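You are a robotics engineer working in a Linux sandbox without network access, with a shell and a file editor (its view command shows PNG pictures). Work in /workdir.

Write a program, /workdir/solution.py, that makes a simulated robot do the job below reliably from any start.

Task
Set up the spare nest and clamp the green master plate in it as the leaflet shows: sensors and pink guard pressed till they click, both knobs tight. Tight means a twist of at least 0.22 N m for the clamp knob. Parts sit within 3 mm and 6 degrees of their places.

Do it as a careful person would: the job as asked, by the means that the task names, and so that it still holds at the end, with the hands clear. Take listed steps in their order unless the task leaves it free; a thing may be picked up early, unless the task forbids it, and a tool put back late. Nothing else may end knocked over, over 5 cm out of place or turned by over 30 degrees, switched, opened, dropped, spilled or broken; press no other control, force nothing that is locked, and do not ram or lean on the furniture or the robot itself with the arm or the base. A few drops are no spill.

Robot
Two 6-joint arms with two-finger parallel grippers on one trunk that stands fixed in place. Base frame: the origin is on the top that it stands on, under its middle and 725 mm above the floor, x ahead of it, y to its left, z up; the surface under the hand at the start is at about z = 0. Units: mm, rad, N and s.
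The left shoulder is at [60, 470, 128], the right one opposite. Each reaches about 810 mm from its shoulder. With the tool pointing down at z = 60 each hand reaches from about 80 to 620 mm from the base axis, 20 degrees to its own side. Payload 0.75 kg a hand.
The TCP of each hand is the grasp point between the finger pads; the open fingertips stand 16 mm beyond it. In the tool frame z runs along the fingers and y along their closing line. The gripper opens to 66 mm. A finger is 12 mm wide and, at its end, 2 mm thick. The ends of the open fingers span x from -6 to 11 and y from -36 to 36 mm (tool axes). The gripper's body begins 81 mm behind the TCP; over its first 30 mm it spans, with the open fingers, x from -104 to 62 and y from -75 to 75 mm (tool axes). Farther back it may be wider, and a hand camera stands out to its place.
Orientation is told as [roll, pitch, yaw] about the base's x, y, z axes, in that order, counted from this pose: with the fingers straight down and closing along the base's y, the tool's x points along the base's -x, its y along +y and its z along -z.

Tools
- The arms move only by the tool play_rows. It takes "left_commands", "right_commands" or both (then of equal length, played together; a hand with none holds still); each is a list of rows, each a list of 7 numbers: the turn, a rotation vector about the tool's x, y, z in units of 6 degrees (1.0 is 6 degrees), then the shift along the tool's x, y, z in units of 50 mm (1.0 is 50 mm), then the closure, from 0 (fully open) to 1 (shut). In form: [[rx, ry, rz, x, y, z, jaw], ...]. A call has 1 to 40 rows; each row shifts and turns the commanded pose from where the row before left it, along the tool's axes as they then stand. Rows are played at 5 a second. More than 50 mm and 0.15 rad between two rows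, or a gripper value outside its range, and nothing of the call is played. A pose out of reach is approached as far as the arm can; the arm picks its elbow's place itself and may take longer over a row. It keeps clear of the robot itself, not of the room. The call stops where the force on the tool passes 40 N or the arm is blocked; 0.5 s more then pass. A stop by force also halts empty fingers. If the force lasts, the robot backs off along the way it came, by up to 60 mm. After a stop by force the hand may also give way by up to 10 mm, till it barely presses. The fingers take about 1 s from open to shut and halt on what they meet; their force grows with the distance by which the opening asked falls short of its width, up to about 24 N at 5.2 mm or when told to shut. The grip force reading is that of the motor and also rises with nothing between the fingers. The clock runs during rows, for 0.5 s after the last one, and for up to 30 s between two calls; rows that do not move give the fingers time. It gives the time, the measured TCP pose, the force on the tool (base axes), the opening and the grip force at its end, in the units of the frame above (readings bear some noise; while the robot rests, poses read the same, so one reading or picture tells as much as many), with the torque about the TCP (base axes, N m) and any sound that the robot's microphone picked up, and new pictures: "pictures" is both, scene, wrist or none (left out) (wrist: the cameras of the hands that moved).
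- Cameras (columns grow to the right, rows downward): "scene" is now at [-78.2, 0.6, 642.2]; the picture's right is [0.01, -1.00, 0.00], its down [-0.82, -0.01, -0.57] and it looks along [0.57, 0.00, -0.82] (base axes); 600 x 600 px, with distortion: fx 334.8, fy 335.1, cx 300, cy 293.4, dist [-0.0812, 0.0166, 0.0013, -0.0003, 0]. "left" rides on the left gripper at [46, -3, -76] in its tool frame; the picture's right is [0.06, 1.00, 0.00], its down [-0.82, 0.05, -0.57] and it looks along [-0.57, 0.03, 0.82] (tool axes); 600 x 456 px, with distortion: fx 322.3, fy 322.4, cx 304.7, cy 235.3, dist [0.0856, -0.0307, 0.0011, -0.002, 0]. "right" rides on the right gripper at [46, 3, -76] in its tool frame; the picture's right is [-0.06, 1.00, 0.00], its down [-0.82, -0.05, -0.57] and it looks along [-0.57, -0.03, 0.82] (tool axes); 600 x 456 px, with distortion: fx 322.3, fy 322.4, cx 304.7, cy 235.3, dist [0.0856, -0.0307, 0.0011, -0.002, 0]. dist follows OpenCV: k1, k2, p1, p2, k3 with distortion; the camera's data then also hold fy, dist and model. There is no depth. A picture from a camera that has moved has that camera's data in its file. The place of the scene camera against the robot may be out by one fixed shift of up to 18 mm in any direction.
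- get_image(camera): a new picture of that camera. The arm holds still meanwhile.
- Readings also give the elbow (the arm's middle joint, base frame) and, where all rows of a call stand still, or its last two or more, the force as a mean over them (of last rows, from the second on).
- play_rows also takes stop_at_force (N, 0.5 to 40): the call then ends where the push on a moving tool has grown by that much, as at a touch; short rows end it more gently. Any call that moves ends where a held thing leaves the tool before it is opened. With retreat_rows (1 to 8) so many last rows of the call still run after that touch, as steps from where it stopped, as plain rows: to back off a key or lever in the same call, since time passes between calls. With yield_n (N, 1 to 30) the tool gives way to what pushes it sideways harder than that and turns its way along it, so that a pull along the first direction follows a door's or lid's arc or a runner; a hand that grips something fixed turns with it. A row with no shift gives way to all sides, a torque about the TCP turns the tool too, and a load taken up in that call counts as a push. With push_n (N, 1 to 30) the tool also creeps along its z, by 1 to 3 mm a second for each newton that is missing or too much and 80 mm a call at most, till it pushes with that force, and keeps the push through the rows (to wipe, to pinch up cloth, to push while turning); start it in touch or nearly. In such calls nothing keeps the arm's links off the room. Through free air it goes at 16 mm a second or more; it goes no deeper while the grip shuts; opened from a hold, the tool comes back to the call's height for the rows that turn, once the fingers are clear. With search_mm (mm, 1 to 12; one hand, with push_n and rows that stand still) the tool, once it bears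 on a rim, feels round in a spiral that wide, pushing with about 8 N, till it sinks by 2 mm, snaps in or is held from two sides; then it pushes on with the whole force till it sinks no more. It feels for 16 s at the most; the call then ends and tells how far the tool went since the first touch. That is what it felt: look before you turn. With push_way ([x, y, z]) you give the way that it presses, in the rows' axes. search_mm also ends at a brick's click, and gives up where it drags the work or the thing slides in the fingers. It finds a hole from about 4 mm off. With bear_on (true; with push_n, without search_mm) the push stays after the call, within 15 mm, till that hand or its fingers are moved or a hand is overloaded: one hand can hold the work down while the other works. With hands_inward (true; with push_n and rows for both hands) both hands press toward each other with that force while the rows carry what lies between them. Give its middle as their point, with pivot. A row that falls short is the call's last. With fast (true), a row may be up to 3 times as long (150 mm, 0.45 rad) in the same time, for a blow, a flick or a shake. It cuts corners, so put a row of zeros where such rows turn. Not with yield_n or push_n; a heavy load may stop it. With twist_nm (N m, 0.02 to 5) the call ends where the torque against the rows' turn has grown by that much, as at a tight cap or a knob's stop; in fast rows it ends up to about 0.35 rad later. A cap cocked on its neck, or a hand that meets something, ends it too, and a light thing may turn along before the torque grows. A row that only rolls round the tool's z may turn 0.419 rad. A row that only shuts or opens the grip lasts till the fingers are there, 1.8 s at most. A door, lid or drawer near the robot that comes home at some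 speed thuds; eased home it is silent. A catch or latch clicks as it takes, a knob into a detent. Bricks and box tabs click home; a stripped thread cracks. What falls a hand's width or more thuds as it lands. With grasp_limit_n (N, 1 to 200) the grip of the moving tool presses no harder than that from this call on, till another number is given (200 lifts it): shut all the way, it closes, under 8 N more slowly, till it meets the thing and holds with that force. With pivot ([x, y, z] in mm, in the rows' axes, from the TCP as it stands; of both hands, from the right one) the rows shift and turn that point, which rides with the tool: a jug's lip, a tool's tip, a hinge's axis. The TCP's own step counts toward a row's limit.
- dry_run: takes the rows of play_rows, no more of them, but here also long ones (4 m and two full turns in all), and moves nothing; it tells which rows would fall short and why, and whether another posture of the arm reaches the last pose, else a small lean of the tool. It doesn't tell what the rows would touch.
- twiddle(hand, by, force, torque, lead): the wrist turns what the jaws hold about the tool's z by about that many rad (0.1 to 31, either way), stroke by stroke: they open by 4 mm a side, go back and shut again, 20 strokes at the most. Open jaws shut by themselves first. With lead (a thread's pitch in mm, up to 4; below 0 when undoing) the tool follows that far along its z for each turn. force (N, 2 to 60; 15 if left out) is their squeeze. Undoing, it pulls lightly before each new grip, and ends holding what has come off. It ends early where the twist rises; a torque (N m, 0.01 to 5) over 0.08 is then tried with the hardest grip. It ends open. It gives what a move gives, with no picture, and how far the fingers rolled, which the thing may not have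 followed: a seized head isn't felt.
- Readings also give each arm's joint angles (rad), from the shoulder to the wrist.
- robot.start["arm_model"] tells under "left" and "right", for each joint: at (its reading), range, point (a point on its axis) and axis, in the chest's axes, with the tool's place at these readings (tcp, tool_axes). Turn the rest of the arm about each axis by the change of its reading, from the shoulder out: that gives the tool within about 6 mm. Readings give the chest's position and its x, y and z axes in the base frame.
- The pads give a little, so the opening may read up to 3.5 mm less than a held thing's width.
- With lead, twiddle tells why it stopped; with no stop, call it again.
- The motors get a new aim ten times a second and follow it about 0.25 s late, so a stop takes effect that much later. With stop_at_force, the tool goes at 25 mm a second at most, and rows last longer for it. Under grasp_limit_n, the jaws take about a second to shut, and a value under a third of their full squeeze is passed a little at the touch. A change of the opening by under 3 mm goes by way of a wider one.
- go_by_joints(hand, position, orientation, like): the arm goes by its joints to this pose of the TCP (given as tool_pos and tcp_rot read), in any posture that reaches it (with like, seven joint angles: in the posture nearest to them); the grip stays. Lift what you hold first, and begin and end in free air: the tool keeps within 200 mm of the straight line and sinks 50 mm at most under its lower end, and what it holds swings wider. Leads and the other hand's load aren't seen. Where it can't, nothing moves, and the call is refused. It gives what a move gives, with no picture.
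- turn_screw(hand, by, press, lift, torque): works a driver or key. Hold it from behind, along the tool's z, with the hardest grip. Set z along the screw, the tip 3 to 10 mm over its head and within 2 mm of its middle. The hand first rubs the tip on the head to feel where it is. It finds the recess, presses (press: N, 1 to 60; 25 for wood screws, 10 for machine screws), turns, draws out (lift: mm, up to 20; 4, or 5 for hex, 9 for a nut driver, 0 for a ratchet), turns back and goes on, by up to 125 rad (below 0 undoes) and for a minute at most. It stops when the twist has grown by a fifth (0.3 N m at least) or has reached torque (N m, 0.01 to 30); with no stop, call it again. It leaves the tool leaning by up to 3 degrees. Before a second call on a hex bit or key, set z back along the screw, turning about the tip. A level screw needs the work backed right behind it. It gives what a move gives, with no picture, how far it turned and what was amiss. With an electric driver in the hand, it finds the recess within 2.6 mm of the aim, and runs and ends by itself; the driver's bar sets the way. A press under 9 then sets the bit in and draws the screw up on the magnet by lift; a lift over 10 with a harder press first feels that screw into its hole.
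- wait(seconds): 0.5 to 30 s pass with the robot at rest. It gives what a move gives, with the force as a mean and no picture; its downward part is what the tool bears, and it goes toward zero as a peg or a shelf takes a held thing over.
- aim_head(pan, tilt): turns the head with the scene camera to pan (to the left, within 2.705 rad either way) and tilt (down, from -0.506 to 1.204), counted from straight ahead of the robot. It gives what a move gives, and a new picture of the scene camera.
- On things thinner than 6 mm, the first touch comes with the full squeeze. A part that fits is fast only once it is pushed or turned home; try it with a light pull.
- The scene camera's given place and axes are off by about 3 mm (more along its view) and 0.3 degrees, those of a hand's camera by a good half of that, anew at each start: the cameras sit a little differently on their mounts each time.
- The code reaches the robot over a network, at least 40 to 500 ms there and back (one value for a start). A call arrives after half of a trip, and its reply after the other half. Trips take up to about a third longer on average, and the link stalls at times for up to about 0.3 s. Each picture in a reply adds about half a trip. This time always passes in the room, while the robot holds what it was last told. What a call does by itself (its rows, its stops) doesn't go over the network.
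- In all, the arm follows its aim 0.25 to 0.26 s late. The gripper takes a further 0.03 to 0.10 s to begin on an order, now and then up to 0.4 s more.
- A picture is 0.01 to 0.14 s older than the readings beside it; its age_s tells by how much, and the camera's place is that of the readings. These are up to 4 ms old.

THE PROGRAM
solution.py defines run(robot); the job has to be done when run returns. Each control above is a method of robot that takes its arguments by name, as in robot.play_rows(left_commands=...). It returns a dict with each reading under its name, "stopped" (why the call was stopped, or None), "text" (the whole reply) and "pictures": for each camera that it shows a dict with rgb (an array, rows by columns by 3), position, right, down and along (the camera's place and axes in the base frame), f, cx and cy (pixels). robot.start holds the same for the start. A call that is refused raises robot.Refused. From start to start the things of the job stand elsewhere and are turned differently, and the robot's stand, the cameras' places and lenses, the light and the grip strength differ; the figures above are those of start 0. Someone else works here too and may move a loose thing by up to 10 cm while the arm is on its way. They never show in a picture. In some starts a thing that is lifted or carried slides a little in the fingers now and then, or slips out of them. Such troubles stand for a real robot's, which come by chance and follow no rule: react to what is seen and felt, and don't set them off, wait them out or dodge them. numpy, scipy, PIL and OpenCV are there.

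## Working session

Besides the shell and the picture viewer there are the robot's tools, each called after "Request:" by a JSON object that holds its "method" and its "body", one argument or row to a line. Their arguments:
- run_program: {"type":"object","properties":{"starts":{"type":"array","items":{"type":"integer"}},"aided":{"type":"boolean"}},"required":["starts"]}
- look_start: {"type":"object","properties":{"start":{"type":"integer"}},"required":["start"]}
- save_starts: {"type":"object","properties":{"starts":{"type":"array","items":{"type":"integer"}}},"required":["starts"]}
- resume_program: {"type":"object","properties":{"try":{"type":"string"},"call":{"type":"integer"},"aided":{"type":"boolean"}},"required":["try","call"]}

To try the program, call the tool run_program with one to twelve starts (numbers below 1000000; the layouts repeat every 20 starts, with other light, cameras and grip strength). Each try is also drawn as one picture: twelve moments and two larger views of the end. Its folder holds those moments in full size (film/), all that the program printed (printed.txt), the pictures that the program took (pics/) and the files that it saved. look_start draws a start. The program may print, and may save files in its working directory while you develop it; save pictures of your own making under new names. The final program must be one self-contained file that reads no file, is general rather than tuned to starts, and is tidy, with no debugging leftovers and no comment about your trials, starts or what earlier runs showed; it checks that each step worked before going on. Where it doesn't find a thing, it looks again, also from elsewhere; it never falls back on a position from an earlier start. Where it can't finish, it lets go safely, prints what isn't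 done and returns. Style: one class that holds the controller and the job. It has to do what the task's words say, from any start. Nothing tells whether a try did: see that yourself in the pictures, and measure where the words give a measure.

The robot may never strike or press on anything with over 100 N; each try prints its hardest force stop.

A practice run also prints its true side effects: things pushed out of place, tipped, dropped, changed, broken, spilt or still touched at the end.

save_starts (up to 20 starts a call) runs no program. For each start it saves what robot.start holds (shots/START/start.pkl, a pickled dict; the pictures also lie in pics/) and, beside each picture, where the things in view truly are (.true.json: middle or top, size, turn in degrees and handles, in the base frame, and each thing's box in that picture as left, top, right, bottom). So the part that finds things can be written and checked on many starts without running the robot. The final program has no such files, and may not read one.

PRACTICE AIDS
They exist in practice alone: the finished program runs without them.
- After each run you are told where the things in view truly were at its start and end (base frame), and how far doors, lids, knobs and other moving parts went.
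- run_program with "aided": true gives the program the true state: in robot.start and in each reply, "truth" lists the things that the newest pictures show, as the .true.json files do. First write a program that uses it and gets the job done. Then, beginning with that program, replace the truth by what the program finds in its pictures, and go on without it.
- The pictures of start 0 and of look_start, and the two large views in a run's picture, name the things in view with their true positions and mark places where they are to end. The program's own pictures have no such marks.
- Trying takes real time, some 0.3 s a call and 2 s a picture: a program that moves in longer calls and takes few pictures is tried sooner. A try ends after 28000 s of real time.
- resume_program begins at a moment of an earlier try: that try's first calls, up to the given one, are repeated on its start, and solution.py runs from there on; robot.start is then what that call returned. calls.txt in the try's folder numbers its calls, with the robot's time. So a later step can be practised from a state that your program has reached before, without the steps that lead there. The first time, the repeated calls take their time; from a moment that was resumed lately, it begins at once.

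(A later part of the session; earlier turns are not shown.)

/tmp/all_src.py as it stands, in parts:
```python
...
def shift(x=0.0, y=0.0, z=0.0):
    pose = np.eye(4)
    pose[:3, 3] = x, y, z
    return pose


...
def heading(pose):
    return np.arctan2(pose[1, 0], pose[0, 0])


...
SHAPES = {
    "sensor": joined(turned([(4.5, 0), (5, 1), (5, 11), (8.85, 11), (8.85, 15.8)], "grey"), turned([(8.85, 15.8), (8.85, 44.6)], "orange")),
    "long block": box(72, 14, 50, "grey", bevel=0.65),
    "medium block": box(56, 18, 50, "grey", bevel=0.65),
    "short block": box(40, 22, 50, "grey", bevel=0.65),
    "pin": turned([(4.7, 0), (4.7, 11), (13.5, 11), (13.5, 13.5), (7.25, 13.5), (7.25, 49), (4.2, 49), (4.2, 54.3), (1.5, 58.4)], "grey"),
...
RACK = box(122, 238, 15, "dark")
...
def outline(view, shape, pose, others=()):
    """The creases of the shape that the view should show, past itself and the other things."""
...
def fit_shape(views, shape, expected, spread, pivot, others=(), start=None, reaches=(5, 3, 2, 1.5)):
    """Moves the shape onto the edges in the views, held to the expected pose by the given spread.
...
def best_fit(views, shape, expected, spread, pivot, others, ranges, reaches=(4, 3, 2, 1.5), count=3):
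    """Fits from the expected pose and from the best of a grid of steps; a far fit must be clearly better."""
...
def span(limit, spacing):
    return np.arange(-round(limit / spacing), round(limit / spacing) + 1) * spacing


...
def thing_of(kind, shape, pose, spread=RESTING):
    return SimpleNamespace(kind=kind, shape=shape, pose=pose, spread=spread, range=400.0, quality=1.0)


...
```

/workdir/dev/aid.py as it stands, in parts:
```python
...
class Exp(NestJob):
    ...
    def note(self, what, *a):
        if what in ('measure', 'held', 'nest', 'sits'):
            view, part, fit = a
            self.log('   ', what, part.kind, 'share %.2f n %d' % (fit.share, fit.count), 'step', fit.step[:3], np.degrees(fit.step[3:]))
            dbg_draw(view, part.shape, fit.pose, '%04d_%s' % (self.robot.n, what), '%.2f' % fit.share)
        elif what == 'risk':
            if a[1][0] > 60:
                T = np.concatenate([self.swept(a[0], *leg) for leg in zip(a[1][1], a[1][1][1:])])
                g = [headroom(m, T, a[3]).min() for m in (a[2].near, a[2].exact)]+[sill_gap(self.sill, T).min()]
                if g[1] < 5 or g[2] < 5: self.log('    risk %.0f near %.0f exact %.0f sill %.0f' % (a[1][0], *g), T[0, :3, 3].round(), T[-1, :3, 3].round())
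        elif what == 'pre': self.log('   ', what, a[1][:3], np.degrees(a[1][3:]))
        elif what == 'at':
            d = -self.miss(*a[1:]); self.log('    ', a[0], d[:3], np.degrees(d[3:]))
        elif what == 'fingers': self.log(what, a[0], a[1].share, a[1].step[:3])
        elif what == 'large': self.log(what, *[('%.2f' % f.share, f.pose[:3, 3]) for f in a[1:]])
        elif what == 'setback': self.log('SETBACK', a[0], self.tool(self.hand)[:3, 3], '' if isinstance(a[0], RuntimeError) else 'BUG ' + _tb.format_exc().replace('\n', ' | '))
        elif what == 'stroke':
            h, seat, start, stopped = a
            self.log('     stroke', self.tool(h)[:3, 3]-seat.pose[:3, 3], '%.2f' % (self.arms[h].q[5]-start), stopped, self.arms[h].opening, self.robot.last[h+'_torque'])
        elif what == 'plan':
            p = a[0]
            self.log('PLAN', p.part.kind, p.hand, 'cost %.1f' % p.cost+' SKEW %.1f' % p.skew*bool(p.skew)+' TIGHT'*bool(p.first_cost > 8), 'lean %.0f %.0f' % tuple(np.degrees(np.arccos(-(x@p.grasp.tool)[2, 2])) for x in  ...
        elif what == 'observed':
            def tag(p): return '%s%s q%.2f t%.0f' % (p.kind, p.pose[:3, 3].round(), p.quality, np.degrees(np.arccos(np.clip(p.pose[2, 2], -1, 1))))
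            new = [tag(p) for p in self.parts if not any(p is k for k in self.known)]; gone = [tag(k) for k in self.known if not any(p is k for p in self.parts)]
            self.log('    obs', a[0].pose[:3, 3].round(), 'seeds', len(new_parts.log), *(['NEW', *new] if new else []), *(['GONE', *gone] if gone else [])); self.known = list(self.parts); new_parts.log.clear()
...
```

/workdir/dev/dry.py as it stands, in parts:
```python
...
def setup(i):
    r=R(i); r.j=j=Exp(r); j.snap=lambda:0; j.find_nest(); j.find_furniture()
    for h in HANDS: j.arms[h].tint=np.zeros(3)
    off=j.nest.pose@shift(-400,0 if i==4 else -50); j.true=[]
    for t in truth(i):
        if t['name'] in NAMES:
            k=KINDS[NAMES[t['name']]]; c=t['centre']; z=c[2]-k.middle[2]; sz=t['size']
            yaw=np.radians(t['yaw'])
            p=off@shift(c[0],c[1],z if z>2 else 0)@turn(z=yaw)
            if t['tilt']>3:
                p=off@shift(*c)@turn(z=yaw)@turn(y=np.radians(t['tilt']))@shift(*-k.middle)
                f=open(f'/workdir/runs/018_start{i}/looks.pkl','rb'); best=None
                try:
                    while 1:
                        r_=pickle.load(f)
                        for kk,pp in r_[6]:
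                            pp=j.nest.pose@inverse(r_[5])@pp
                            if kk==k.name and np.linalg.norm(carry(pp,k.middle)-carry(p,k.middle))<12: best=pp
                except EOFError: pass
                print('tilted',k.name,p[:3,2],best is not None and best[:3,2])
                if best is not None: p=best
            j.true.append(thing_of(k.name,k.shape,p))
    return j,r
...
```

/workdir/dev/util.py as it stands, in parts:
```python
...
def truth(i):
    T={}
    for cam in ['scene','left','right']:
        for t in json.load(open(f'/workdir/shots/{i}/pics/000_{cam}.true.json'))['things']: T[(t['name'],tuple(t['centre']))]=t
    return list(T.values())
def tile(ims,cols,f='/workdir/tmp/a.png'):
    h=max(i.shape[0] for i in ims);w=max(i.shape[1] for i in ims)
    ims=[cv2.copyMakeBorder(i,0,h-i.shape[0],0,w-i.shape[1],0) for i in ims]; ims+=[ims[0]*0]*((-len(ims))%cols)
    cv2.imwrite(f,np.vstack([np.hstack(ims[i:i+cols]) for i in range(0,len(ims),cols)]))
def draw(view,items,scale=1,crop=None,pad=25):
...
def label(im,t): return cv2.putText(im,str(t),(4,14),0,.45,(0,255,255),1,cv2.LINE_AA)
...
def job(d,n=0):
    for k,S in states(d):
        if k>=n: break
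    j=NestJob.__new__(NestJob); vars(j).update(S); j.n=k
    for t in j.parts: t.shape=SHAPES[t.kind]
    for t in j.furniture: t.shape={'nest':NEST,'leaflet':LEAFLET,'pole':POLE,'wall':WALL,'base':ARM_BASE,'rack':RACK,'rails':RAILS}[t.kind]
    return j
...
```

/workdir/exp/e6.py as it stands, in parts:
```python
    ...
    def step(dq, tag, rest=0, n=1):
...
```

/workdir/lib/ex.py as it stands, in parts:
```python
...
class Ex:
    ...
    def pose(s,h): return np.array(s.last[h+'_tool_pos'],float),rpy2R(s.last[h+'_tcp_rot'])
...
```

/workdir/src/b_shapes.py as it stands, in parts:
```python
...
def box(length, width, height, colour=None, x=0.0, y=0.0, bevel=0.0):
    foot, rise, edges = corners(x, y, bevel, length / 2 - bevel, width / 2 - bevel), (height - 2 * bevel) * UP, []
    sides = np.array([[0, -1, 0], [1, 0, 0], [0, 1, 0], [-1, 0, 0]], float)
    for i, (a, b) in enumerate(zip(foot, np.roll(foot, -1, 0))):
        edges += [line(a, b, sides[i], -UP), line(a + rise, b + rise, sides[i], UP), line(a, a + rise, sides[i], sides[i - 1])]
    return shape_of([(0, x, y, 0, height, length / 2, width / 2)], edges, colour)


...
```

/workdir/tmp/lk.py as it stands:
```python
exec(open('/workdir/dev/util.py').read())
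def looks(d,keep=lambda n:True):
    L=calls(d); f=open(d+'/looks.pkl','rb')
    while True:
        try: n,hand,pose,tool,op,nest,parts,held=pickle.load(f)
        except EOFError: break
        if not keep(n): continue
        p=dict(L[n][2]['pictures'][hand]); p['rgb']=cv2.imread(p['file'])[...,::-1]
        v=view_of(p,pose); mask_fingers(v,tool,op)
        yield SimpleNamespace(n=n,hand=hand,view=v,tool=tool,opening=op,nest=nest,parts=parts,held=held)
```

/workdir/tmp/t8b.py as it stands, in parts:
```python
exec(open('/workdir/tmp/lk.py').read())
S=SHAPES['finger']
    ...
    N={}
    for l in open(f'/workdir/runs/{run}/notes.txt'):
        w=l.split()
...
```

```bash
cd /workdir && export OMP_NUM_THREADS=1 && python - <<'E'
exec(open('/workdir/dev/util.py').read())
for t in truth(19): print(t)
E
cat src/c_vision.py; grep -n "RACK" src/*.py
```

```text
{'name': 'nest pin', 'centre': [245.0, -276.0, 29.0], 'size': [27.0, 27.0, 58.0], 'yaw': 62.0, 'tilt': 0, 'foot_top_z': [0.0, 59.0]}
{'name': 'nest pin', 'centre': [475.0, -253.0, 34.0], 'size': [27.0, 27.0, 58.0], 'yaw': -90.0, 'tilt': 0, 'foot_top_z': [5.0, 64.0], 'box': [410, 217, 429, 248]}
{'name': 'nest pin', 'centre': [368.0, -486.0, 29.0], 'size': [27.0, 27.0, 58.0], 'yaw': -47.0, 'tilt': 0, 'foot_top_z': [0.0, 59.0], 'box': [177, 117, 212, 154]}
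{'name': 'guide post', 'centre': [533.0, -311.0, 41.0], 'size': [16.0, 16.0, 71.0], 'yaw': -90.0, 'tilt': 0, 'foot_top_z': [5.0, 76.0], 'box': [359, 259, 379, 301]}
{'name': 'guide post', 'centre': [533.0, -369.0, 41.0], 'size': [16.0, 16.0, 71.0], 'yaw': -90.0, 'tilt': 0, 'foot_top_z': [5.0, 76.0], 'box': [313, 260, 327, 302]}
{'name': 'long rest block', 'centre': [391.0, -253.0, 25.0], 'size': [72.0, 14.0, 50.0], 'yaw': 5.0, 'tilt': 0, 'foot_top_z': [0.0, 50.0], 'box': [425, 109, 466, 164]}
{'name': 'medium rest block', 'centre': [633.0, -239.0, 25.0], 'size': [56.0, 18.0, 50.0], 'yaw': 153.0, 'tilt': 0, 'foot_top_z': [0.0, 50.0], 'box': [393, 296, 437, 351]}
{'name': 'short rest block', 'centre': [414.0, -183.0, 25.0], 'size': [40.0, 22.0, 50.0], 'yaw': -35.0, 'tilt': 0, 'foot_top_z': [0.0, 50.0], 'box': [481, 144, 549, 181]}
{'name': 'clamp pillar', 'centre': [165.0, -76.0, 22.0], 'size': [53.0, 24.0, 43.0], 'yaw': 80.0, 'tilt': 0, 'foot_top_z': [0.0, 43.0]}
{'name': 'clamp finger', 'centre': [358.0, -388.0, 5.0], 'size': [71.0, 22.0, 10.0], 'yaw': 124.0, 'tilt': 0, 'foot_top_z': [0.0, 10.0], 'box': [263, 83, 337, 150]}
{'name': 'brass collar', 'centre': [508.0, -143.0, 5.0], 'size': [22.0, 22.0, 9.0], 'yaw': -144.0, 'tilt': 0, 'foot_top_z': [0.0, 9.0]}
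{'name': 'clamp pillar', 'centre': [221.0, -140.0, 22.0], 'size': [53.0, 24.0, 43.0], 'yaw': -91.0, 'tilt': 0, 'foot_top_z': [0.0, 43.0]}
{'name': 'clamp finger', 'centre': [306.0, -191.0, 5.0], 'size': [71.0, 22.0, 10.0], 'yaw': -104.0, 'tilt': 0, 'foot_top_z': [0.0, 10.0], 'box': [484, 16, 584, 72]}
{'name': 'brass collar', 'centre': [355.0, -154.0, 5.0], 'size': [22.0, 22.0, 9.0], 'yaw': -8.0, 'tilt': 0, 'foot_top_z': [0.0, 9.0], 'box': [536, 91, 570, 119]}
{'name': 'green master plate', 'centre': [366.0, 380.0, 48.0], 'size': [223.0, 323.0, 15.0], 'yaw': -90.0, 'tilt': 0, 'foot_top_z': [40.0, 55.0]}
{'name': 'orange sensor', 'centre': [470.0, -467.0, 23.0], 'size': [18.0, 18.0, 45.0], 'yaw': -173.0, 'tilt': 0, 'foot_top_z': [0.0, 45.0], 'box': [219, 213, 241, 245]}
# ---------------------------------------------------------------------------- cameras

TONE_AXES = np.array([[1 / 3, 0.45, -0.25], [1 / 3, 0.0, 0.5], [1 / 3, -0.45, -0.25]], np.float32)


def camera_pose(picture):
    pose = shift(*picture["position"])
    pose[:3, :3] = Rotation.from_matrix(np.array([picture[axis] for axis in ("right", "down", "along")]).T).as_matrix()
    return pose


def view_of(picture, pose):
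    """A picture as brightness, redness and greenness, with its camera and a mask of usable pixels."""
    rgb = np.asarray(picture["rgb"], np.float32)
    free = np.zeros(rgb.shape[:2], np.float32)
    free[2:-2, 2:-2] = 1
    return SimpleNamespace(rgb=rgb, tones=rgb @ TONE_AXES, free=free, pose=pose, lens=np.array(picture["dist"], float),
                           focal=np.array([picture["f"], picture["fy"]]), centre=np.array([picture["cx"], picture["cy"]]))


def seen_from(view, pose, **changes):
    return SimpleNamespace(**{**vars(view), "pose": pose, **changes})


def project(view, points):
    pose = view.pose.astype(points.dtype)
    seen = (points - pose[:3, 3]) @ pose[:3, :3]
    depth = np.maximum(seen[..., 2], 1.0)
    x, y = np.clip(seen[..., 0] / depth, -60, 60), np.clip(seen[..., 1] / depth, -60, 60)
    spread = np.minimum(x * x + y * y, 2.0)
    (k1, k2, p1, p2, _), (fx, fy), (cx, cy) = view.lens.tolist(), view.focal.tolist(), view.centre.tolist()
    scale = 1 + spread * (k1 + k2 * spread) + 2 * (p1 * y + p2 * x)
    return np.stack([(x * scale + p2 * spread) * fx + cx, (y * scale + p1 * spread) * fy + cy], -1)


def rays(view, pixels):
    matrix = np.r_[np.c_[np.diag(view.focal), view.centre], [[0, 0, 1]]]
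    flat = cv2.undistortPoints(np.array(pixels, float).reshape(-1, 1, 2), matrix, view.lens)[:, 0]
    return np.c_[flat, np.ones(len(flat))] @ view.pose[:3, :3].T


def at_height(view, pixels, z):
    ways = rays(view, pixels)
    return view.pose[:3, 3] + ways * ((z - view.pose[2, 3]) / np.minimum(ways[:, 2], -1e-3))[:, None]


def sample(image, pixels):
    flat = pixels.reshape(-1, 2).astype(np.float32)
    padded = np.resize(flat, (len(flat) // 1000 + 1, 1000, 2))
    values = cv2.remap(image, padded, None, cv2.INTER_LINEAR, borderMode=cv2.BORDER_REPLICATE)
    return values.reshape(-1, *image.shape[2:])[:len(flat)].reshape(*pixels.shape[:-1], *image.shape[2:])


def paint_hull(image, pixels, value):
    cv2.fillConvexPoly(image, cv2.convexHull(np.round(pixels * 8).astype(np.int32)), value, shift=3)


def pixels_and_normals(view, points, tangents):
    pixels = project(view, points)
    along = unit(project(view, points + 0.2 * tangents) - pixels)
    return pixels, np.stack([-along[..., 1], along[..., 0]], -1)


# ---------------------------------------------------------------------------- fitting shapes to edges


def outline(view, shape, pose, others=()):
    """The creases of the shape that the view should show, past itself and the other things."""
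    eye = carry(inverse(pose), view.pose[:3, 3])
    edges = np.concatenate([shape.creases, *limbs(shape, eye)])
    ways = unit(eye - edges[:, 0])
    shown = np.maximum((edges[:, 2] * ways).sum(1), (edges[:, 3] * ways).sum(1)) > 0.05
    shown &= sample(view.free, project(view, carry(pose, edges[:, 0]))) > 0.99
    edges, ways = edges[shown], ways[shown]
    sight = edges[:, None, 0] + ways[:, None] * np.geomspace(1, 90, 22)[:, None]
    shown = np.ones(len(edges), bool)
    if len(shape.solids):
        shown = distance(shape, sight).min(1) > np.clip(distance(shape, edges[:, 0]), -0.7, 0) - 0.2
    for other in others:
        shown &= distance(other.shape, carry(inverse(other.pose) @ pose, sight[:, 4:])).min(1) > 1.0
    return edges[shown]


def tone_step(change, tones):
    """The size of a change of tone, counted along the expected one where that is known."""
    return np.where(tones.any(-1), (change * tones).sum(-1), np.linalg.norm(change, axis=-1))


def best_poses(view, edges, poses, blur, count=1):
    """Of many candidate poses, those whose outline lies best on the picture's edges."""
    tones = cv2.GaussianBlur(view.tones, (0, 0), blur)
    edges = edges[::len(edges) // 130 + 1].astype(np.float32)
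    scores = []
    for batch in np.array_split(poses.astype(np.float32), len(poses) // 300 + 1):
        points, tangents = (edges[:, i] @ batch[:, :3, :3].transpose(0, 2, 1) for i in (0, 1))
        pixels, normals = pixels_and_normals(view, points + batch[:, None, :3, 3], tangents)
        outer, inner = sample(tones, pixels + blur * normals), sample(tones, pixels - blur * normals)
        steps = tone_step(outer - inner, edges[:, 4]) / (np.maximum(outer[..., 0], inner[..., 0]) + 20)
        scores.append((np.tanh(steps / 0.12) * sample(view.free, pixels)).sum(1))
    return poses[np.argsort(-np.concatenate(scores))[:count]]


def match_edges(view, edges, pose, reach):
    """For each crease, the nearest strong edge across it: its pixel, normal and whether there is one."""
    pixels, normals = pixels_and_normals(view, carry(pose, edges[:, 0]), edges[:, 1] @ pose[:3, :3].T)
    offsets = np.arange(-reach - 1, reach + 1.01, 0.5)
    across = pixels[:, None] + normals[:, None] * offsets[:, None]
    aside = 0.7 * normals[:, None, ::-1] * [1, -1]
    profile = (sample(view.tones, across + aside) + sample(view.tones, across - aside)) / 2
    steps = tone_step(profile[:, 2:] - profile[:, :-2], edges[:, None, 4]) / (profile[..., :1].mean(1) + 20)
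    peaks = (steps[:, 1:-1] >= steps[:, :-2]) & (steps[:, 1:-1] > steps[:, 2:])
    merit = peaks * np.sqrt(np.maximum(steps[:, 1:-1], 0)) * np.exp(-0.5 * (offsets[2:-2] / reach) ** 2)
    best, rows = merit.argmax(1), np.arange(len(edges))
    before, peak, after = (steps[rows, best + i] for i in range(3))
    offset = offsets[best + 2] + 0.25 * np.clip((before - after) / np.minimum(before - 2 * peak + after, -1e-6), -1, 1)
    found = peaks[rows, best] & (peak > 0.025) & (sample(view.free, across[:, [0, -1]]).min(1) > 0.99)
    return pixels + normals * offset[:, None], normals, found


def fit_shape(views, shape, expected, spread, pivot, others=(), start=None, reaches=(5, 3, 2, 1.5)):
    """Moves the shape onto the edges in the views, held to the expected pose by the given spread.

    Gives the pose, the share and number of creases that lie on an edge, and the covariance of
    the step about the pivot (a point in outer axes).
    """
    spread = np.asarray(spread, float)
    origin = shift(*pivot)
    local = inverse(origin) @ expected
    step = np.zeros(6) if start is None else difference(start @ inverse(local), origin)
    pose = nudged(origin, step) @ local
    probes = np.diag([0.1] * 3 + [0.001] * 3)
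    for reach in reaches:
        matches = []
        for view in views:
            edges = outline(view, shape, pose, others)
            matches.append((view, edges[:, 0], *match_edges(view, edges, pose, reach)))
        found = np.concatenate([match[4] for match in matches])

        def misses(trial):
            trial_pose = nudged(origin, trial) @ local
            return np.concatenate([((project(view, carry(trial_pose, points)) - pixels) * normals).sum(1)
                                   for view, points, pixels, normals, _ in matches])

        miss = misses(step)
        slopes = np.array([(misses(step + probe) - miss) / probe.max() for probe in probes]).T
        for width in reach * np.array([0.7, 0.5, 0.35, 0.3]):
            weighted = slopes.T * found / (1 + (miss / width) ** 2) ** 2
            information = weighted @ slopes + np.diag(spread ** -2)
            change = -np.linalg.solve(information, weighted @ miss + step / spread ** 2)
            step, miss = step + change, miss + slopes @ change
        pose = nudged(origin, step) @ local
    on_edge = int((found & (np.abs(miss) < 0.8)).sum())
    return SimpleNamespace(pose=pose, share=on_edge / max(len(found), 1), count=on_edge, step=step,
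                           covariance=np.linalg.inv(information))


def best_fit(views, shape, expected, spread, pivot, others, ranges, reaches=(4, 3, 2, 1.5), count=3):
    """Fits from the expected pose and from the best of a grid of steps; a far fit must be clearly better."""
    edges = outline(views[0], shape, expected, others)
    if len(edges) < 10:
        return SimpleNamespace(pose=expected, share=0.0, count=0, step=np.zeros(6))
    starts = best_poses(views[0], edges, poses_around(expected, pivot, *ranges), 1.5, count)
    fits = [fit_shape(views, shape, expected, spread, pivot, others, start, reaches) for start in (expected, *starts)]
    return max(fits, key=lambda fit: fit.count * fit.share * (1.15 if fit is fits[0] else 1))


def poses_around(pose, pivot, *ranges):
    """The pose nudged about the pivot by every combination of the six ranges of steps."""
    steps = np.stack(np.meshgrid(*ranges), -1).reshape(-1, 6)
    moves = np.tile(np.eye(4), (len(steps), 1, 1))
    moves[:, :3, :3] = Rotation.from_rotvec(steps[:, 3:]).as_matrix()
    moves[:, :3, 3] = pivot + steps[:, :3]
    return moves @ shift(*-pivot) @ pose


def span(limit, spacing):
    return np.arange(-round(limit / spacing), round(limit / spacing) + 1) * spacing


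src/b_shapes.py:183:RACK = box(122, 238, 15, "dark")
src/o_search.py:45:        rack, plate = find_large(scene, RACK, 24, [0.5, 0.002, 0.002]), find_large(scene, SHAPES["plate"], 48, [18, 0.002, 0.002])
src/o_search.py:49:        self.furniture += fixed + [thing_of("rack", RACK, rack.pose), thing_of("rails", RAILS, plate.pose @ shift(z=-plate.pose[2, 3]))]
```

```bash
cd /workdir && export OMP_NUM_THREADS=1 && cat > tmp/r1.py <<'E'
exec(open('/workdir/tmp/lk.py').read())
ims=[]
for run in sys.argv[1:]:
    j=job(run,40)
    r=[t for t in j.furniture if t.kind=='rack'][0]
    obs=[int(l.split()[0]) for l in open(f'/workdir/runs/{run}/notes.txt') if ' obs ' in l]
    print(run,r.pose[:3,3].round(1),round(np.degrees(heading(r.pose)),1))
    k=0
    for l in looks('/workdir/runs/'+run,lambda n:n in obs and n<260):
        others=[thing_of(k_,SHAPES[k_],p) for k_,p in l.parts]+[j.nest]
        if len(outline(l.view,RACK,r.pose,others))<40: continue
        f=best_fit([l.view],RACK,r.pose,[8,8,.5,.002,.002,.03],r.pose[:3,3],others,(span(10,2),span(10,2),0,0,0,0))
        print('  ',l.n,l.hand,l.view.pose[:3,3].round(),'share %.2f n %d'%(f.share,f.count),f.step[:3],np.degrees(f.step[5]).round(1))
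        if k<2 or l.n in (119,124): ims.append(label(draw(l.view,[(RACK,r.pose),(RACK,f.pose)]),run+' %d'%l.n))
        k+=1
tile(ims[:6],2)
E
timeout 300 python tmp/r1.py 022_start159 022_start143 022_start155 022_start140
```

```text
022_start159 [ 500.4 -268.1    1. ] 0.6
   32 right [ 280. -325.  262.] share 0.57 n 52 [-1.1  -7.85 -0.02] -0.3
   36 right [ 497. -312.  263.] share 0.82 n 40 [-1.69 -9.87 -0.03] -0.7
   40 right [ 264. -224.  259.] share 0.92 n 34 [ 0.64 -4.85  0.  ] -0.5
   44 right [ 248. -459.  260.] share 0.78 n 54 [-5.49 -5.22 -0.01] -0.6
   68 right [ 395. -207.  261.] share 0.75 n 49 [-0.16 -6.16  0.03] -0.6
   70 right [ 268. -112.  261.] share 0.89 n 40 [ 0.89 -3.96  0.  ] -0.7
   74 right [334. -42. 262.] share 0.78 n 49 [-5.1  -5.03  0.01] -0.9
   119 right [ 524. -127.  162.] share 0.77 n 53 [ 0.17 -3.95 -0.02] -0.5
   122 right [424. -63. 258.] share 0.71 n 65 [-5.02 -4.67  0.01] -0.7
   127 right [ 517. -266.  255.] share 0.81 n 34 [ 0.62 -7.82 -0.02] -0.7
   131 right [ 272. -116.  261.] share 0.88 n 45 [ 0.98 -3.66  0.  ] -0.6
   153 right [ 271. -114.  263.] share 0.85 n 45 [ 0.85 -4.14  0.  ] -0.8
   175 right [ 641. -210.  170.] share 0.83 n 50 [-4.02  0.43 -0.14] -0.8
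   190 right [ 344. -240.  160.] share 0.59 n 33 [-8.7  -5.7   0.09] -0.3
   208 right [ 270. -113.  262.] share 0.85 n 44 [ 0.98 -4.28  0.  ] -0.7
   236 right [ 408. -165.  168.] share 0.89 n 47 [-1.22 -4.98 -0.  ] -0.3
022_start143 [ 499.7 -280.     1.1] 0.1
   32 right [ 276. -335.  259.] share 0.71 n 61 [-0.51 -4.95 -0.01] -0.0
   36 right [ 486. -255.  243.] share 1.00 n 40 [ 0.73 -3.69 -0.  ] -0.4
   40 right [ 191. -442.  259.] share 0.74 n 80 [-2.27 -1.39 -0.  ] -0.1
   42 right [ 251. -370.  261.] share 0.68 n 80 [-1.29 -5.93 -0.12] 0.0
   46 right [ 448. -443.  261.] share 0.95 n 53 [-5.11 -1.14 -0.01] -0.1
   48 right [ 254. -275.  261.] share 0.85 n 57 [-0.33 -4.15  0.  ] -0.1
   77 right [ 592. -188.  173.] share 0.97 n 59 [-3.67 -3.02 -0.  ] -0.1
   205 left [330. 203. 208.] share 0.83 n 34 [ 0.48 -3.91  0.04] -0.0
   209 left [409. 234. 260.] share 0.57 n 65 [-1.77 -1.75  0.01] -0.3
   213 left [275.  67. 261.] share 0.76 n 113 [ 1.66 -3.49 -0.25] 0.1
   215 left [364.  76. 249.] share 0.77 n 99 [-3.4  -3.12  0.08] 0.0
   217 left [365. 199. 254.] share 0.89 n 40 [-4.98 -0.84  0.  ] -0.1
   219 left [255. 213. 260.] share 0.71 n 96 [-0.79 -1.64  0.02] -0.4
   223 left [444. 226. 258.] share 0.96 n 53 [ 0.57 -1.97 -0.02] -0.2
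   229 left [390.  93. 250.] share 0.79 n 118 [-1.9  -4.47 -0.3 ] 0.0
   235 left [382. 156. 258.] share 0.95 n 53 [-4.53 -1.86  0.01] -0.1
   239 left [478. 367. 259.] share 0.76 n 54 [ 0.85 -0.35  0.03] -0.1
   243 left [269. 204. 220.] share 0.82 n 77 [-0.84 -3.21  0.05] -0.0
   247 left [410. 232. 261.] share 0.64 n 74 [-1.99 -2.04  0.03] -0.2
   251 left [275.  69. 260.] share 0.71 n 105 [ 1.16 -3.55 -0.13] -0.1
   253 left [359.  75. 246.] share 0.77 n 115 [ 1.1  -3.38 -0.23] -0.0
   255 left [362. 201. 263.] share 0.88 n 42 [-4.73 -1.16  0.01] -0.1
   257 left [257. 216. 261.] share 0.74 n 105 [-0.1  -2.55 -0.09] -0.3
022_start155 [ 493.4 -284.9    1. ] -179.5
   32 right [ 273. -340.  260.] share 0.70 n 61 [-0.53 -2.6   0.05] -0.3
   83 right [ 269. -503.  163.] share 0.86 n 37 [-4.1   0.75 -0.03] -0.2
   101 right [ 155. -373.  163.] share 0.88 n 57 [-1.82  0.39  0.03] -0.4
   115 right [ 245. -259.  164.] share 0.69 n 61 [-0.16 -1.93 -1.25] 0.1
   228 right [ 668. -408.  173.] share 0.89 n 56 [0.3  0.88 0.17] -0.3
022_start140 [ 508.4 -264.5    1. ] -179.8
   32 right [ 289. -319.  262.] share 0.72 n 62 [ 2.11 -2.04 -0.01] -0.2
   40 right [ 382. -470.  261.] share 0.87 n 52 [2.32 1.41 0.01] -0.1
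   45 left [138. 274. 260.] share 0.81 n 67 [-1.87 -0.77  0.03] -0.0
   48 right [ 183. -461.  259.] share 0.86 n 72 [ 3.47 -0.09 -0.04] -0.0
   50 right [ 245. -297.  262.] share 0.68 n 54 [ 0.97 -4.07 -0.06] -0.3
   52 right [ 455. -382.  259.] share 0.83 n 39 [-1.22  0.58 -0.01] -0.1
   56 right [ 207. -401.  206.] share 0.84 n 107 [ 2.73 -1.35 -0.4 ] -0.3
   58 right [ 210. -456.  203.] share 0.85 n 68 [ 4.28 -0.23 -0.01] -0.1
   60 right [ 259. -402.  199.] share 0.85 n 97 [ 2.96 -1.46  0.18] -0.2
   62 right [ 340. -326.  148.] share 0.84 n 48 [ 1.67 -0.05 -0.39] -0.2
   80 right [ 286. -399.  153.] share 0.88 n 85 [ 3.49 -1.23  0.04] -0.5
   145 right [ 263. -489.  158.] share 0.86 n 92 [4.92 0.45 0.14] -0.3
   220 right [365. -64. 250.] share 0.92 n 36 [ 0.69 -2.51  0.01] 0.1
   222 right [ 313. -295.  166.] share 0.91 n 39 [ 1.79 -3.    0.03] -0.2
   240 right [ 228. -388.  154.] share 0.74 n 78 [ 5.3  -1.91  0.51] -0.4
```

```bash
cd /workdir && export OMP_NUM_THREADS=1 && cat > tmp/r2.py <<'E'
exec(open('/workdir/tmp/lk.py').read())
for run in sys.argv[1:]:
    j=job(run,40)
    r=[t for t in j.furniture if t.kind=='rack'][0]
    obs=[int(l.split()[0]) for l in open(f'/workdir/runs/{run}/notes.txt') if ' obs ' in l]
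    V=[]
    for l in looks('/workdir/runs/'+run,lambda n:n in obs and n<400):
        others=[thing_of(k_,SHAPES[k_],p) for k_,p in l.parts]+[j.nest]
        if len(outline(l.view,RACK,r.pose,others))<40 or l.hand!='right': continue
        V.append(l.view)
    V=V[:12]; out=[]
    for w,h,z in product((116,118,120,122),(232,234,236,238),(14,15,16)):
        S=box(w,h,z,'dark')
        f=fit_shape(V,S,r.pose@shift(z=-r.pose[2,3]),[8,8,.1,.002,.002,.03],r.pose[:3,3],reaches=(10,6,3,2,1.5))
        out.append((round(f.share,2),w,h,z,f.step[:2].round(1)))
    out.sort(key=lambda o:-o[0]); print(run,len(V),out[:5])
E
timeout 500 python tmp/r2.py 022_start159 022_start143 022_start155 022_start140; sed -n 1,193p src/b_shapes.py
```

```text
022_start159 12 [(0.53, 118, 238, 15, array([-2.2, -4.1])), (0.52, 118, 238, 14, array([-1.9, -4.2])), (0.49, 116, 234, 16, array([-2.8, -2.1])), (0.49, 118, 234, 15, array([-2.3, -2.1])), (0.49, 118, 236, 15, array([-2.3, -3.1]))]
022_start143 12 [(0.73, 118, 234, 15, array([-2. , -2.9])), (0.72, 118, 236, 15, array([-2., -2.])), (0.7, 118, 236, 14, array([-1.9, -1.9])), (0.67, 118, 234, 14, array([-1.9, -2.8])), (0.66, 118, 232, 15, array([-2. , -3.9]))]
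022_start155 10 [(0.71, 118, 234, 16, array([-2.3, -1. ])), (0.66, 118, 236, 15, array([-1.9, -0.5])), (0.64, 118, 238, 16, array([-2.2,  0.7])), (0.64, 122, 234, 16, array([-0.2, -1. ])), (0.63, 116, 234, 16, array([-2.9, -0.9]))]
022_start140 12 [(0.5, 120, 236, 16, array([ 1.3, -1.2])), (0.5, 122, 236, 16, array([ 2. , -1.1])), (0.49, 122, 238, 16, array([ 2. , -0.4])), (0.48, 118, 236, 16, array([ 0.5, -1.3])), (0.47, 118, 238, 16, array([ 0.6, -0.5]))]
# ---------------------------------------------------------------------------- shapes
#
# A solid is a row (round, x, y, foot, top, a, b): an upright cone with the radii a and b at its
# foot and top, or a box with the half sides a and b. A crease is a sample of a visible edge:
# its point, its tangent, the normals of its two faces and the change of tone outward across it
# (zero where that depends on the light).

BRIGHTER, DARKER, LESS_RED, ANY_TONE = (1, 0, 0), (-1, 0, 0), (0, -1, 0), (0, 0, 0)


def creases(points, tangents, one_face, other_face, tone=ANY_TONE):
    return np.stack(np.broadcast_arrays(points, tangents, one_face, other_face, np.array(tone, float)), 1)


def spokes(count):
    angles = (np.arange(count) + 0.5) * 2 * np.pi / count
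    return np.c_[np.cos(angles), np.sin(angles), np.zeros(count)]


def ring(x, y, z, radius, tone=ANY_TONE, face=UP):
    """A circle on a level face."""
    out = spokes(int(12 + 1.5 * radius))
    return creases([x, y, z] + radius * out, np.cross(UP, out), face, face, tone)


def line(start, end, one_face=UP, other_face=UP, tone=ANY_TONE, spacing=3.5):
    start, end = np.array(start, float), np.array(end, float)
    count = int(np.clip(np.linalg.norm(end - start) / spacing, 2, 24))
    shares = (np.arange(count)[:, None] + 1) / (count + 1)
    return creases(start + shares * (end - start), unit(end - start), one_face, other_face, tone)


def corners(x, y, z, a, b):
    return np.array([[x - a, y - b, z], [x + a, y - b, z], [x + a, y + b, z], [x - a, y + b, z]], float)


def polygon(points, tone):
    """An anticlockwise outline on a top face."""
    return np.concatenate([line(a, b, tone=tone) for a, b in zip(points, np.roll(points, -1, 0))])


def hull_points(solid):
    is_round, x, y, foot, top, a, b = solid
    if is_round:
        return np.r_[[x, y, foot] + a * spokes(16), [x, y, top] + b * spokes(16)]
    return np.r_[corners(x, y, foot, a, b), corners(x, y, top, a, b)]


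def shape_of(solids=(), marks=(), colour=None):
    solids = np.array(solids, float).reshape(-1, 7)
    hull = np.concatenate([np.zeros((0, 3)), *map(hull_points, solids)])
    return SimpleNamespace(solids=solids, creases=np.concatenate([np.zeros((0, 5, 3)), *marks]), hull=hull,
                           bounds=(hull.min(0, initial=np.inf), hull.max(0, initial=-np.inf)),
                           colours=[colour] * len(solids))


def joined(*shapes):
    whole = shape_of(np.concatenate([shape.solids for shape in shapes]), [shape.creases for shape in shapes])
    whole.colours = [colour for shape in shapes for colour in shape.colours]
    return whole


def turned(profile, colour=None, x=0.0, y=0.0):
    """A turned body from its (radius, height) corners, foot first."""
    profile = np.array([(0, profile[0][1]), *profile, (0, profile[-1][1])], float)
    slopes = unit(np.diff(profile, axis=0))
    rims = []
    for (radius, z), below, above in zip(profile[1:-1], slopes, slopes[1:]):
        if below @ above < 0.85:
            out = spokes(int(12 + 2 * radius))
            faces = [out * slope[1] - UP * slope[0] for slope in (below, above)]
            rims.append(creases([x, y, z] + radius * out, np.cross(UP, out), *faces))
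    cones = [(1, x, y, z0, z1, r0, r1) for (r0, z0), (r1, z1) in zip(profile, profile[1:]) if z1 > z0]
    return shape_of(cones, rims, colour)


def box(length, width, height, colour=None, x=0.0, y=0.0, bevel=0.0):
    foot, rise, edges = corners(x, y, bevel, length / 2 - bevel, width / 2 - bevel), (height - 2 * bevel) * UP, []
    sides = np.array([[0, -1, 0], [1, 0, 0], [0, 1, 0], [-1, 0, 0]], float)
    for i, (a, b) in enumerate(zip(foot, np.roll(foot, -1, 0))):
        edges += [line(a, b, sides[i], -UP), line(a + rise, b + rise, sides[i], UP), line(a, a + rise, sides[i], sides[i - 1])]
    return shape_of([(0, x, y, 0, height, length / 2, width / 2)], edges, colour)


def bores(height, *holes):
    """The mouths of holes (x, radius) that go right through."""
    return shape_of(marks=[ring(x, 0, z, radius, face=face)
                           for x, radius in holes for z, face in ((height, UP), (0, -UP))])


def distance(shape, points):
    """How far points (in the shape's axes) lie outside the shape; negative inside."""
    is_round, x, y, foot, top, a, b = shape.solids.T
    dx, dy, z = np.abs(points[..., :1] - x), np.abs(points[..., 1:2] - y), points[..., 2:]
    radius = a + (b - a) * np.clip((z - foot) / (top - foot), 0, 1)
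    gaps = np.stack([np.where(is_round, np.hypot(dx, dy) - radius, dx - a),
                     np.where(is_round, -np.inf, dy - b), np.maximum(foot - z, z - top)])
    return (np.linalg.norm(np.maximum(gaps, 0), axis=0) + np.minimum(gaps.max(0), 0)).min(-1)


def surface_points(shape):
    sides = [side for eye in 1000 * spokes(3) for side in limbs(shape, eye)]
    return np.r_[shape.hull, np.concatenate([shape.creases, *sides])[::2, 0]]


def limbs(shape, eye):
    """The lines along which the round solids turn out of sight."""
    lines = []
    for _, x, y, foot, top, a, b in shape.solids[(shape.solids[:, 0] > 0) & (shape.solids[:, 4] > shape.solids[:, 3] + 4)]:
        grazing = (a + (b - a) * (eye[2] - foot) / (top - foot)) / (np.hypot(eye[0] - x, eye[1] - y) + 1e-9)
        if abs(grazing) < 0.95:
            for angle in np.arctan2(eye[1] - y, eye[0] - x) + np.arccos(grazing) * np.array([-1, 1]):
                out = np.array([np.cos(angle), np.sin(angle), 0])
                ends = [x, y, foot] + a * out, [x, y, top] + b * out
                lines.append(line(*ends, unit(eye - ends[0]), unit(eye - ends[0]), spacing=2.5))
    return lines


# ---------------------------------------------------------------------------- the kit

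NEST_TOP, NEST_FLOOR = 16.0, 5.0
SOCKETS = [(35.1, -45.0), (-50.0, -35.0)]
POCKETS = {"long block": (90.0, 54.8, 7.3, 36.3), "medium block": (7.0, 67.8, 9.3, 28.3),
           "short block": (-77.0, 77.7, 11.3, 20.3)}
PIN_HOLES = [(94.9, -95.6), (-116.0, -95.6), (-116.0, 21.3)]
POST_HOLES = [(127.5, 49.8), (127.5, -40.1)]
NEST_HOLES = SOCKETS + PIN_HOLES + POST_HOLES
STUD_X, STUD_Y, DOWEL_Y, STUD_TOP = 10.0, 132.1, 157.1, 86.0
PLATE_SEAT, PLATE_TOP = (4.3, -0.2, 54.0), 4.8
SLOT_ANGLES = [-0.3, 29.5, -30.0, -44.2, -59.0, -89.7, -134.6, -150.0, 180.4, 149.0, 135.4, 119.4]
PLATE_CORNERS = [(113.7, -111.2), (113.7, 111.5), (-209.3, 111.5), (-209.3, 76.3), (-132.1, 76.3), (-132.1, -111.2)]
PLATE_RIM = shape_of(marks=[polygon(np.array([(x, y, PLATE_TOP + 1.1) for x, y in PLATE_CORNERS]), ANY_TONE)])


def nest_shape():
    marks = [polygon(corners(0, 0, NEST_TOP, 144.9, 175.0), DARKER),
             ring(-80, 143, NEST_TOP, 21.65, DARKER), ring(-80, 143, NEST_TOP, 24.0, BRIGHTER)]
    marks += [polygon(corners(x, y, NEST_TOP, a, b), BRIGHTER) for x, y, a, b in POCKETS.values()]
    marks += [ring(x, y, NEST_TOP, 10.4, LESS_RED) for x, y in SOCKETS]
    marks += [ring(x, y, NEST_TOP, 5.05, BRIGHTER) for x, y in PIN_HOLES]
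    marks += [ring(x, y, NEST_TOP, 3.9, BRIGHTER) for x, y in POST_HOLES]
    marks += [ring(x, y, NEST_TOP, radius, tone) for x, y, _ in corners(0.3, 0, 0, 127.3, 158.2)
              for radius, tone in ((2.3, BRIGHTER), (5.7, DARKER))]
    studs = [turned([(3.7, NEST_TOP), (3.7, STUD_TOP - 0.8), (3.0, STUD_TOP)], "grey", STUD_X, side * STUD_Y)
             for side in (-1, 1)]
    dowels = [shape_of([(1, STUD_X, side * DOWEL_Y, NEST_TOP, 72.5, 3.0, 3.0)], colour="grey") for side in (-1, 1)]
    return joined(shape_of([(0, 0, 0, 0, NEST_TOP, 145, 175)], marks, "grey"), *studs, *dowels)


def plate_shape():
    """The master plate, with its origin under the boss."""
    marks = [PLATE_RIM.creases, ring(-81.2, 0.8, PLATE_TOP + 1, 7.4, DARKER)]
    marks += [ring(x - PLATE_SEAT[0], y - PLATE_SEAT[1], PLATE_TOP, 5.1) for x, y in PIN_HOLES]
    marks += [ring(x, y, PLATE_TOP, 2.8, BRIGHTER) for x, y in ((36.6, 72.3), (18.0, 72.5), (37.8, 41.1), (18.2, 40.8))]
    marks += [polygon(carry(turn(z=np.radians(angle)), corners(48.5, 0, PLATE_TOP, 11, 0.9)), BRIGHTER)[np.r_[:6, 8:14]]
              for angle in SLOT_ANGLES]
    sheet = shape_of([(0, -9.2, 0.15, 0, PLATE_TOP, 122.9, 111.35), (0, -170.7, 93.9, 0, PLATE_TOP, 38.6, 17.6)], marks, "green")
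    return joined(sheet, turned([(7.3, PLATE_TOP), (4.3, PLATE_TOP + 2.6), (3.7, PLATE_TOP + 10.4)], "green"))


NEST = nest_shape()
NEST_FACE = shape_of([(0, 0, 0, NEST_TOP - 0.1, NEST_TOP, 145, 175)], colour="grey")
PLATE_SPACE = shape_of([(0, 0, 0, NEST_TOP + 4, 80, 140, 170), (0, -185, 94, 0, 80, 50, 48)])
NEST_MARKS = shape_of([(0, x, y, NEST_TOP - 0.1, NEST_TOP, a, b) for x, y, a, b in POCKETS.values()]
                      + [(1, x, y, NEST_TOP - 0.1, NEST_TOP, 6, 6) for x, y in NEST_HOLES]
                      + [(1, x, y, NEST_TOP - 0.1, NEST_TOP, 6, 6) for x, y, _ in corners(0.3, 0, 0, 127.3, 158.2)]
                      + [(1, -80, 143, NEST_TOP - 0.1, NEST_TOP, 25, 25), (0, -134, 0, NEST_TOP - 0.1, NEST_TOP, 9, 100)] + NEST.solids[1:].tolist())
SHAPES = {
    "sensor": joined(turned([(4.5, 0), (5, 1), (5, 11), (8.85, 11), (8.85, 15.8)], "grey"), turned([(8.85, 15.8), (8.85, 44.6)], "orange")),
    "long block": box(72, 14, 50, "grey", bevel=0.65),
    "medium block": box(56, 18, 50, "grey", bevel=0.65),
    "short block": box(40, 22, 50, "grey", bevel=0.65),
    "pin": turned([(4.7, 0), (4.7, 11), (13.5, 11), (13.5, 13.5), (7.25, 13.5), (7.25, 49), (4.2, 49), (4.2, 54.3), (1.5, 58.4)], "grey"),
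    "post": turned([(2.8, 0), (3.7, 1.75), (3.7, 11), (8, 11), (8, 56.2), (2.95, 71)], "grey"),
    "pillar": joined(box(53, 24, 43, "black"), bores(43, (-12.5, 4.5), (12.5, 4.5))),
    "plate": plate_shape(),
    "finger": joined(box(71, 22, 10, "red", bevel=0.15), bores(10, (0, 4.5), (25, 3.5))),
    "collar": joined(turned([(11, 0), (11, 9)], "brass"), bores(9, (0, 4.4))),
    "knob": turned([(8.4, 0), (8.4, 15.7), (16.9, 15.7), (16.9, 27.7), (13.2, 30.3)], "black"),
    "guard": joined(turned([(12.7, 0), (12.7, 17.7), (10.7, 21.6)], "pink"), shape_of(marks=[ring(0, 0, 0, 5, BRIGHTER, -UP)])),
}
DOWEL_HOLE = bores(10, (25, 3.5))
RACK = box(122, 238, 15, "dark")
WALL = box(200, 1700, 900, "grey", x=100)
RAILS = joined(box(19, 165, 38, "dark", x=-82.5), box(19, 165, 38, "dark", x=63.5), box(132, 26, 8, "dark", x=-9.5))
LEAFLET = joined(box(190, 424, 3, "grey", x=245), box(30, 424, 270, "grey", x=335),
                 shape_of([(0, 164 + 10.6 * tier, 0, 18 * tier, 18 * tier + 18, 10, 211) for tier in range(15)]))
LEAFLET_SIDES = shape_of(marks=[line((153, -210, 6), (304, -210, 263), tone=DARKER), line((304, 210, 263), (153, 210, 6), tone=DARKER)])
SILL_DEPTH, SILL_HEIGHT = 58.0, 272.0
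POLE = turned([(58, 0), (58, 25), (42, 25), (42, 260)])
ARM_BASE = turned([(108, 0), (108, 15), (75, 15), (75, 175)])
# The colours of parts, each with the least half width of a patch that could be a part.
PART_COLOURS = {"orange": 5.5, "red": 4.0, "pink": 6.0, "brass": 3.0, "green": np.inf, "black": 6.0, "grey": 3.5}
```

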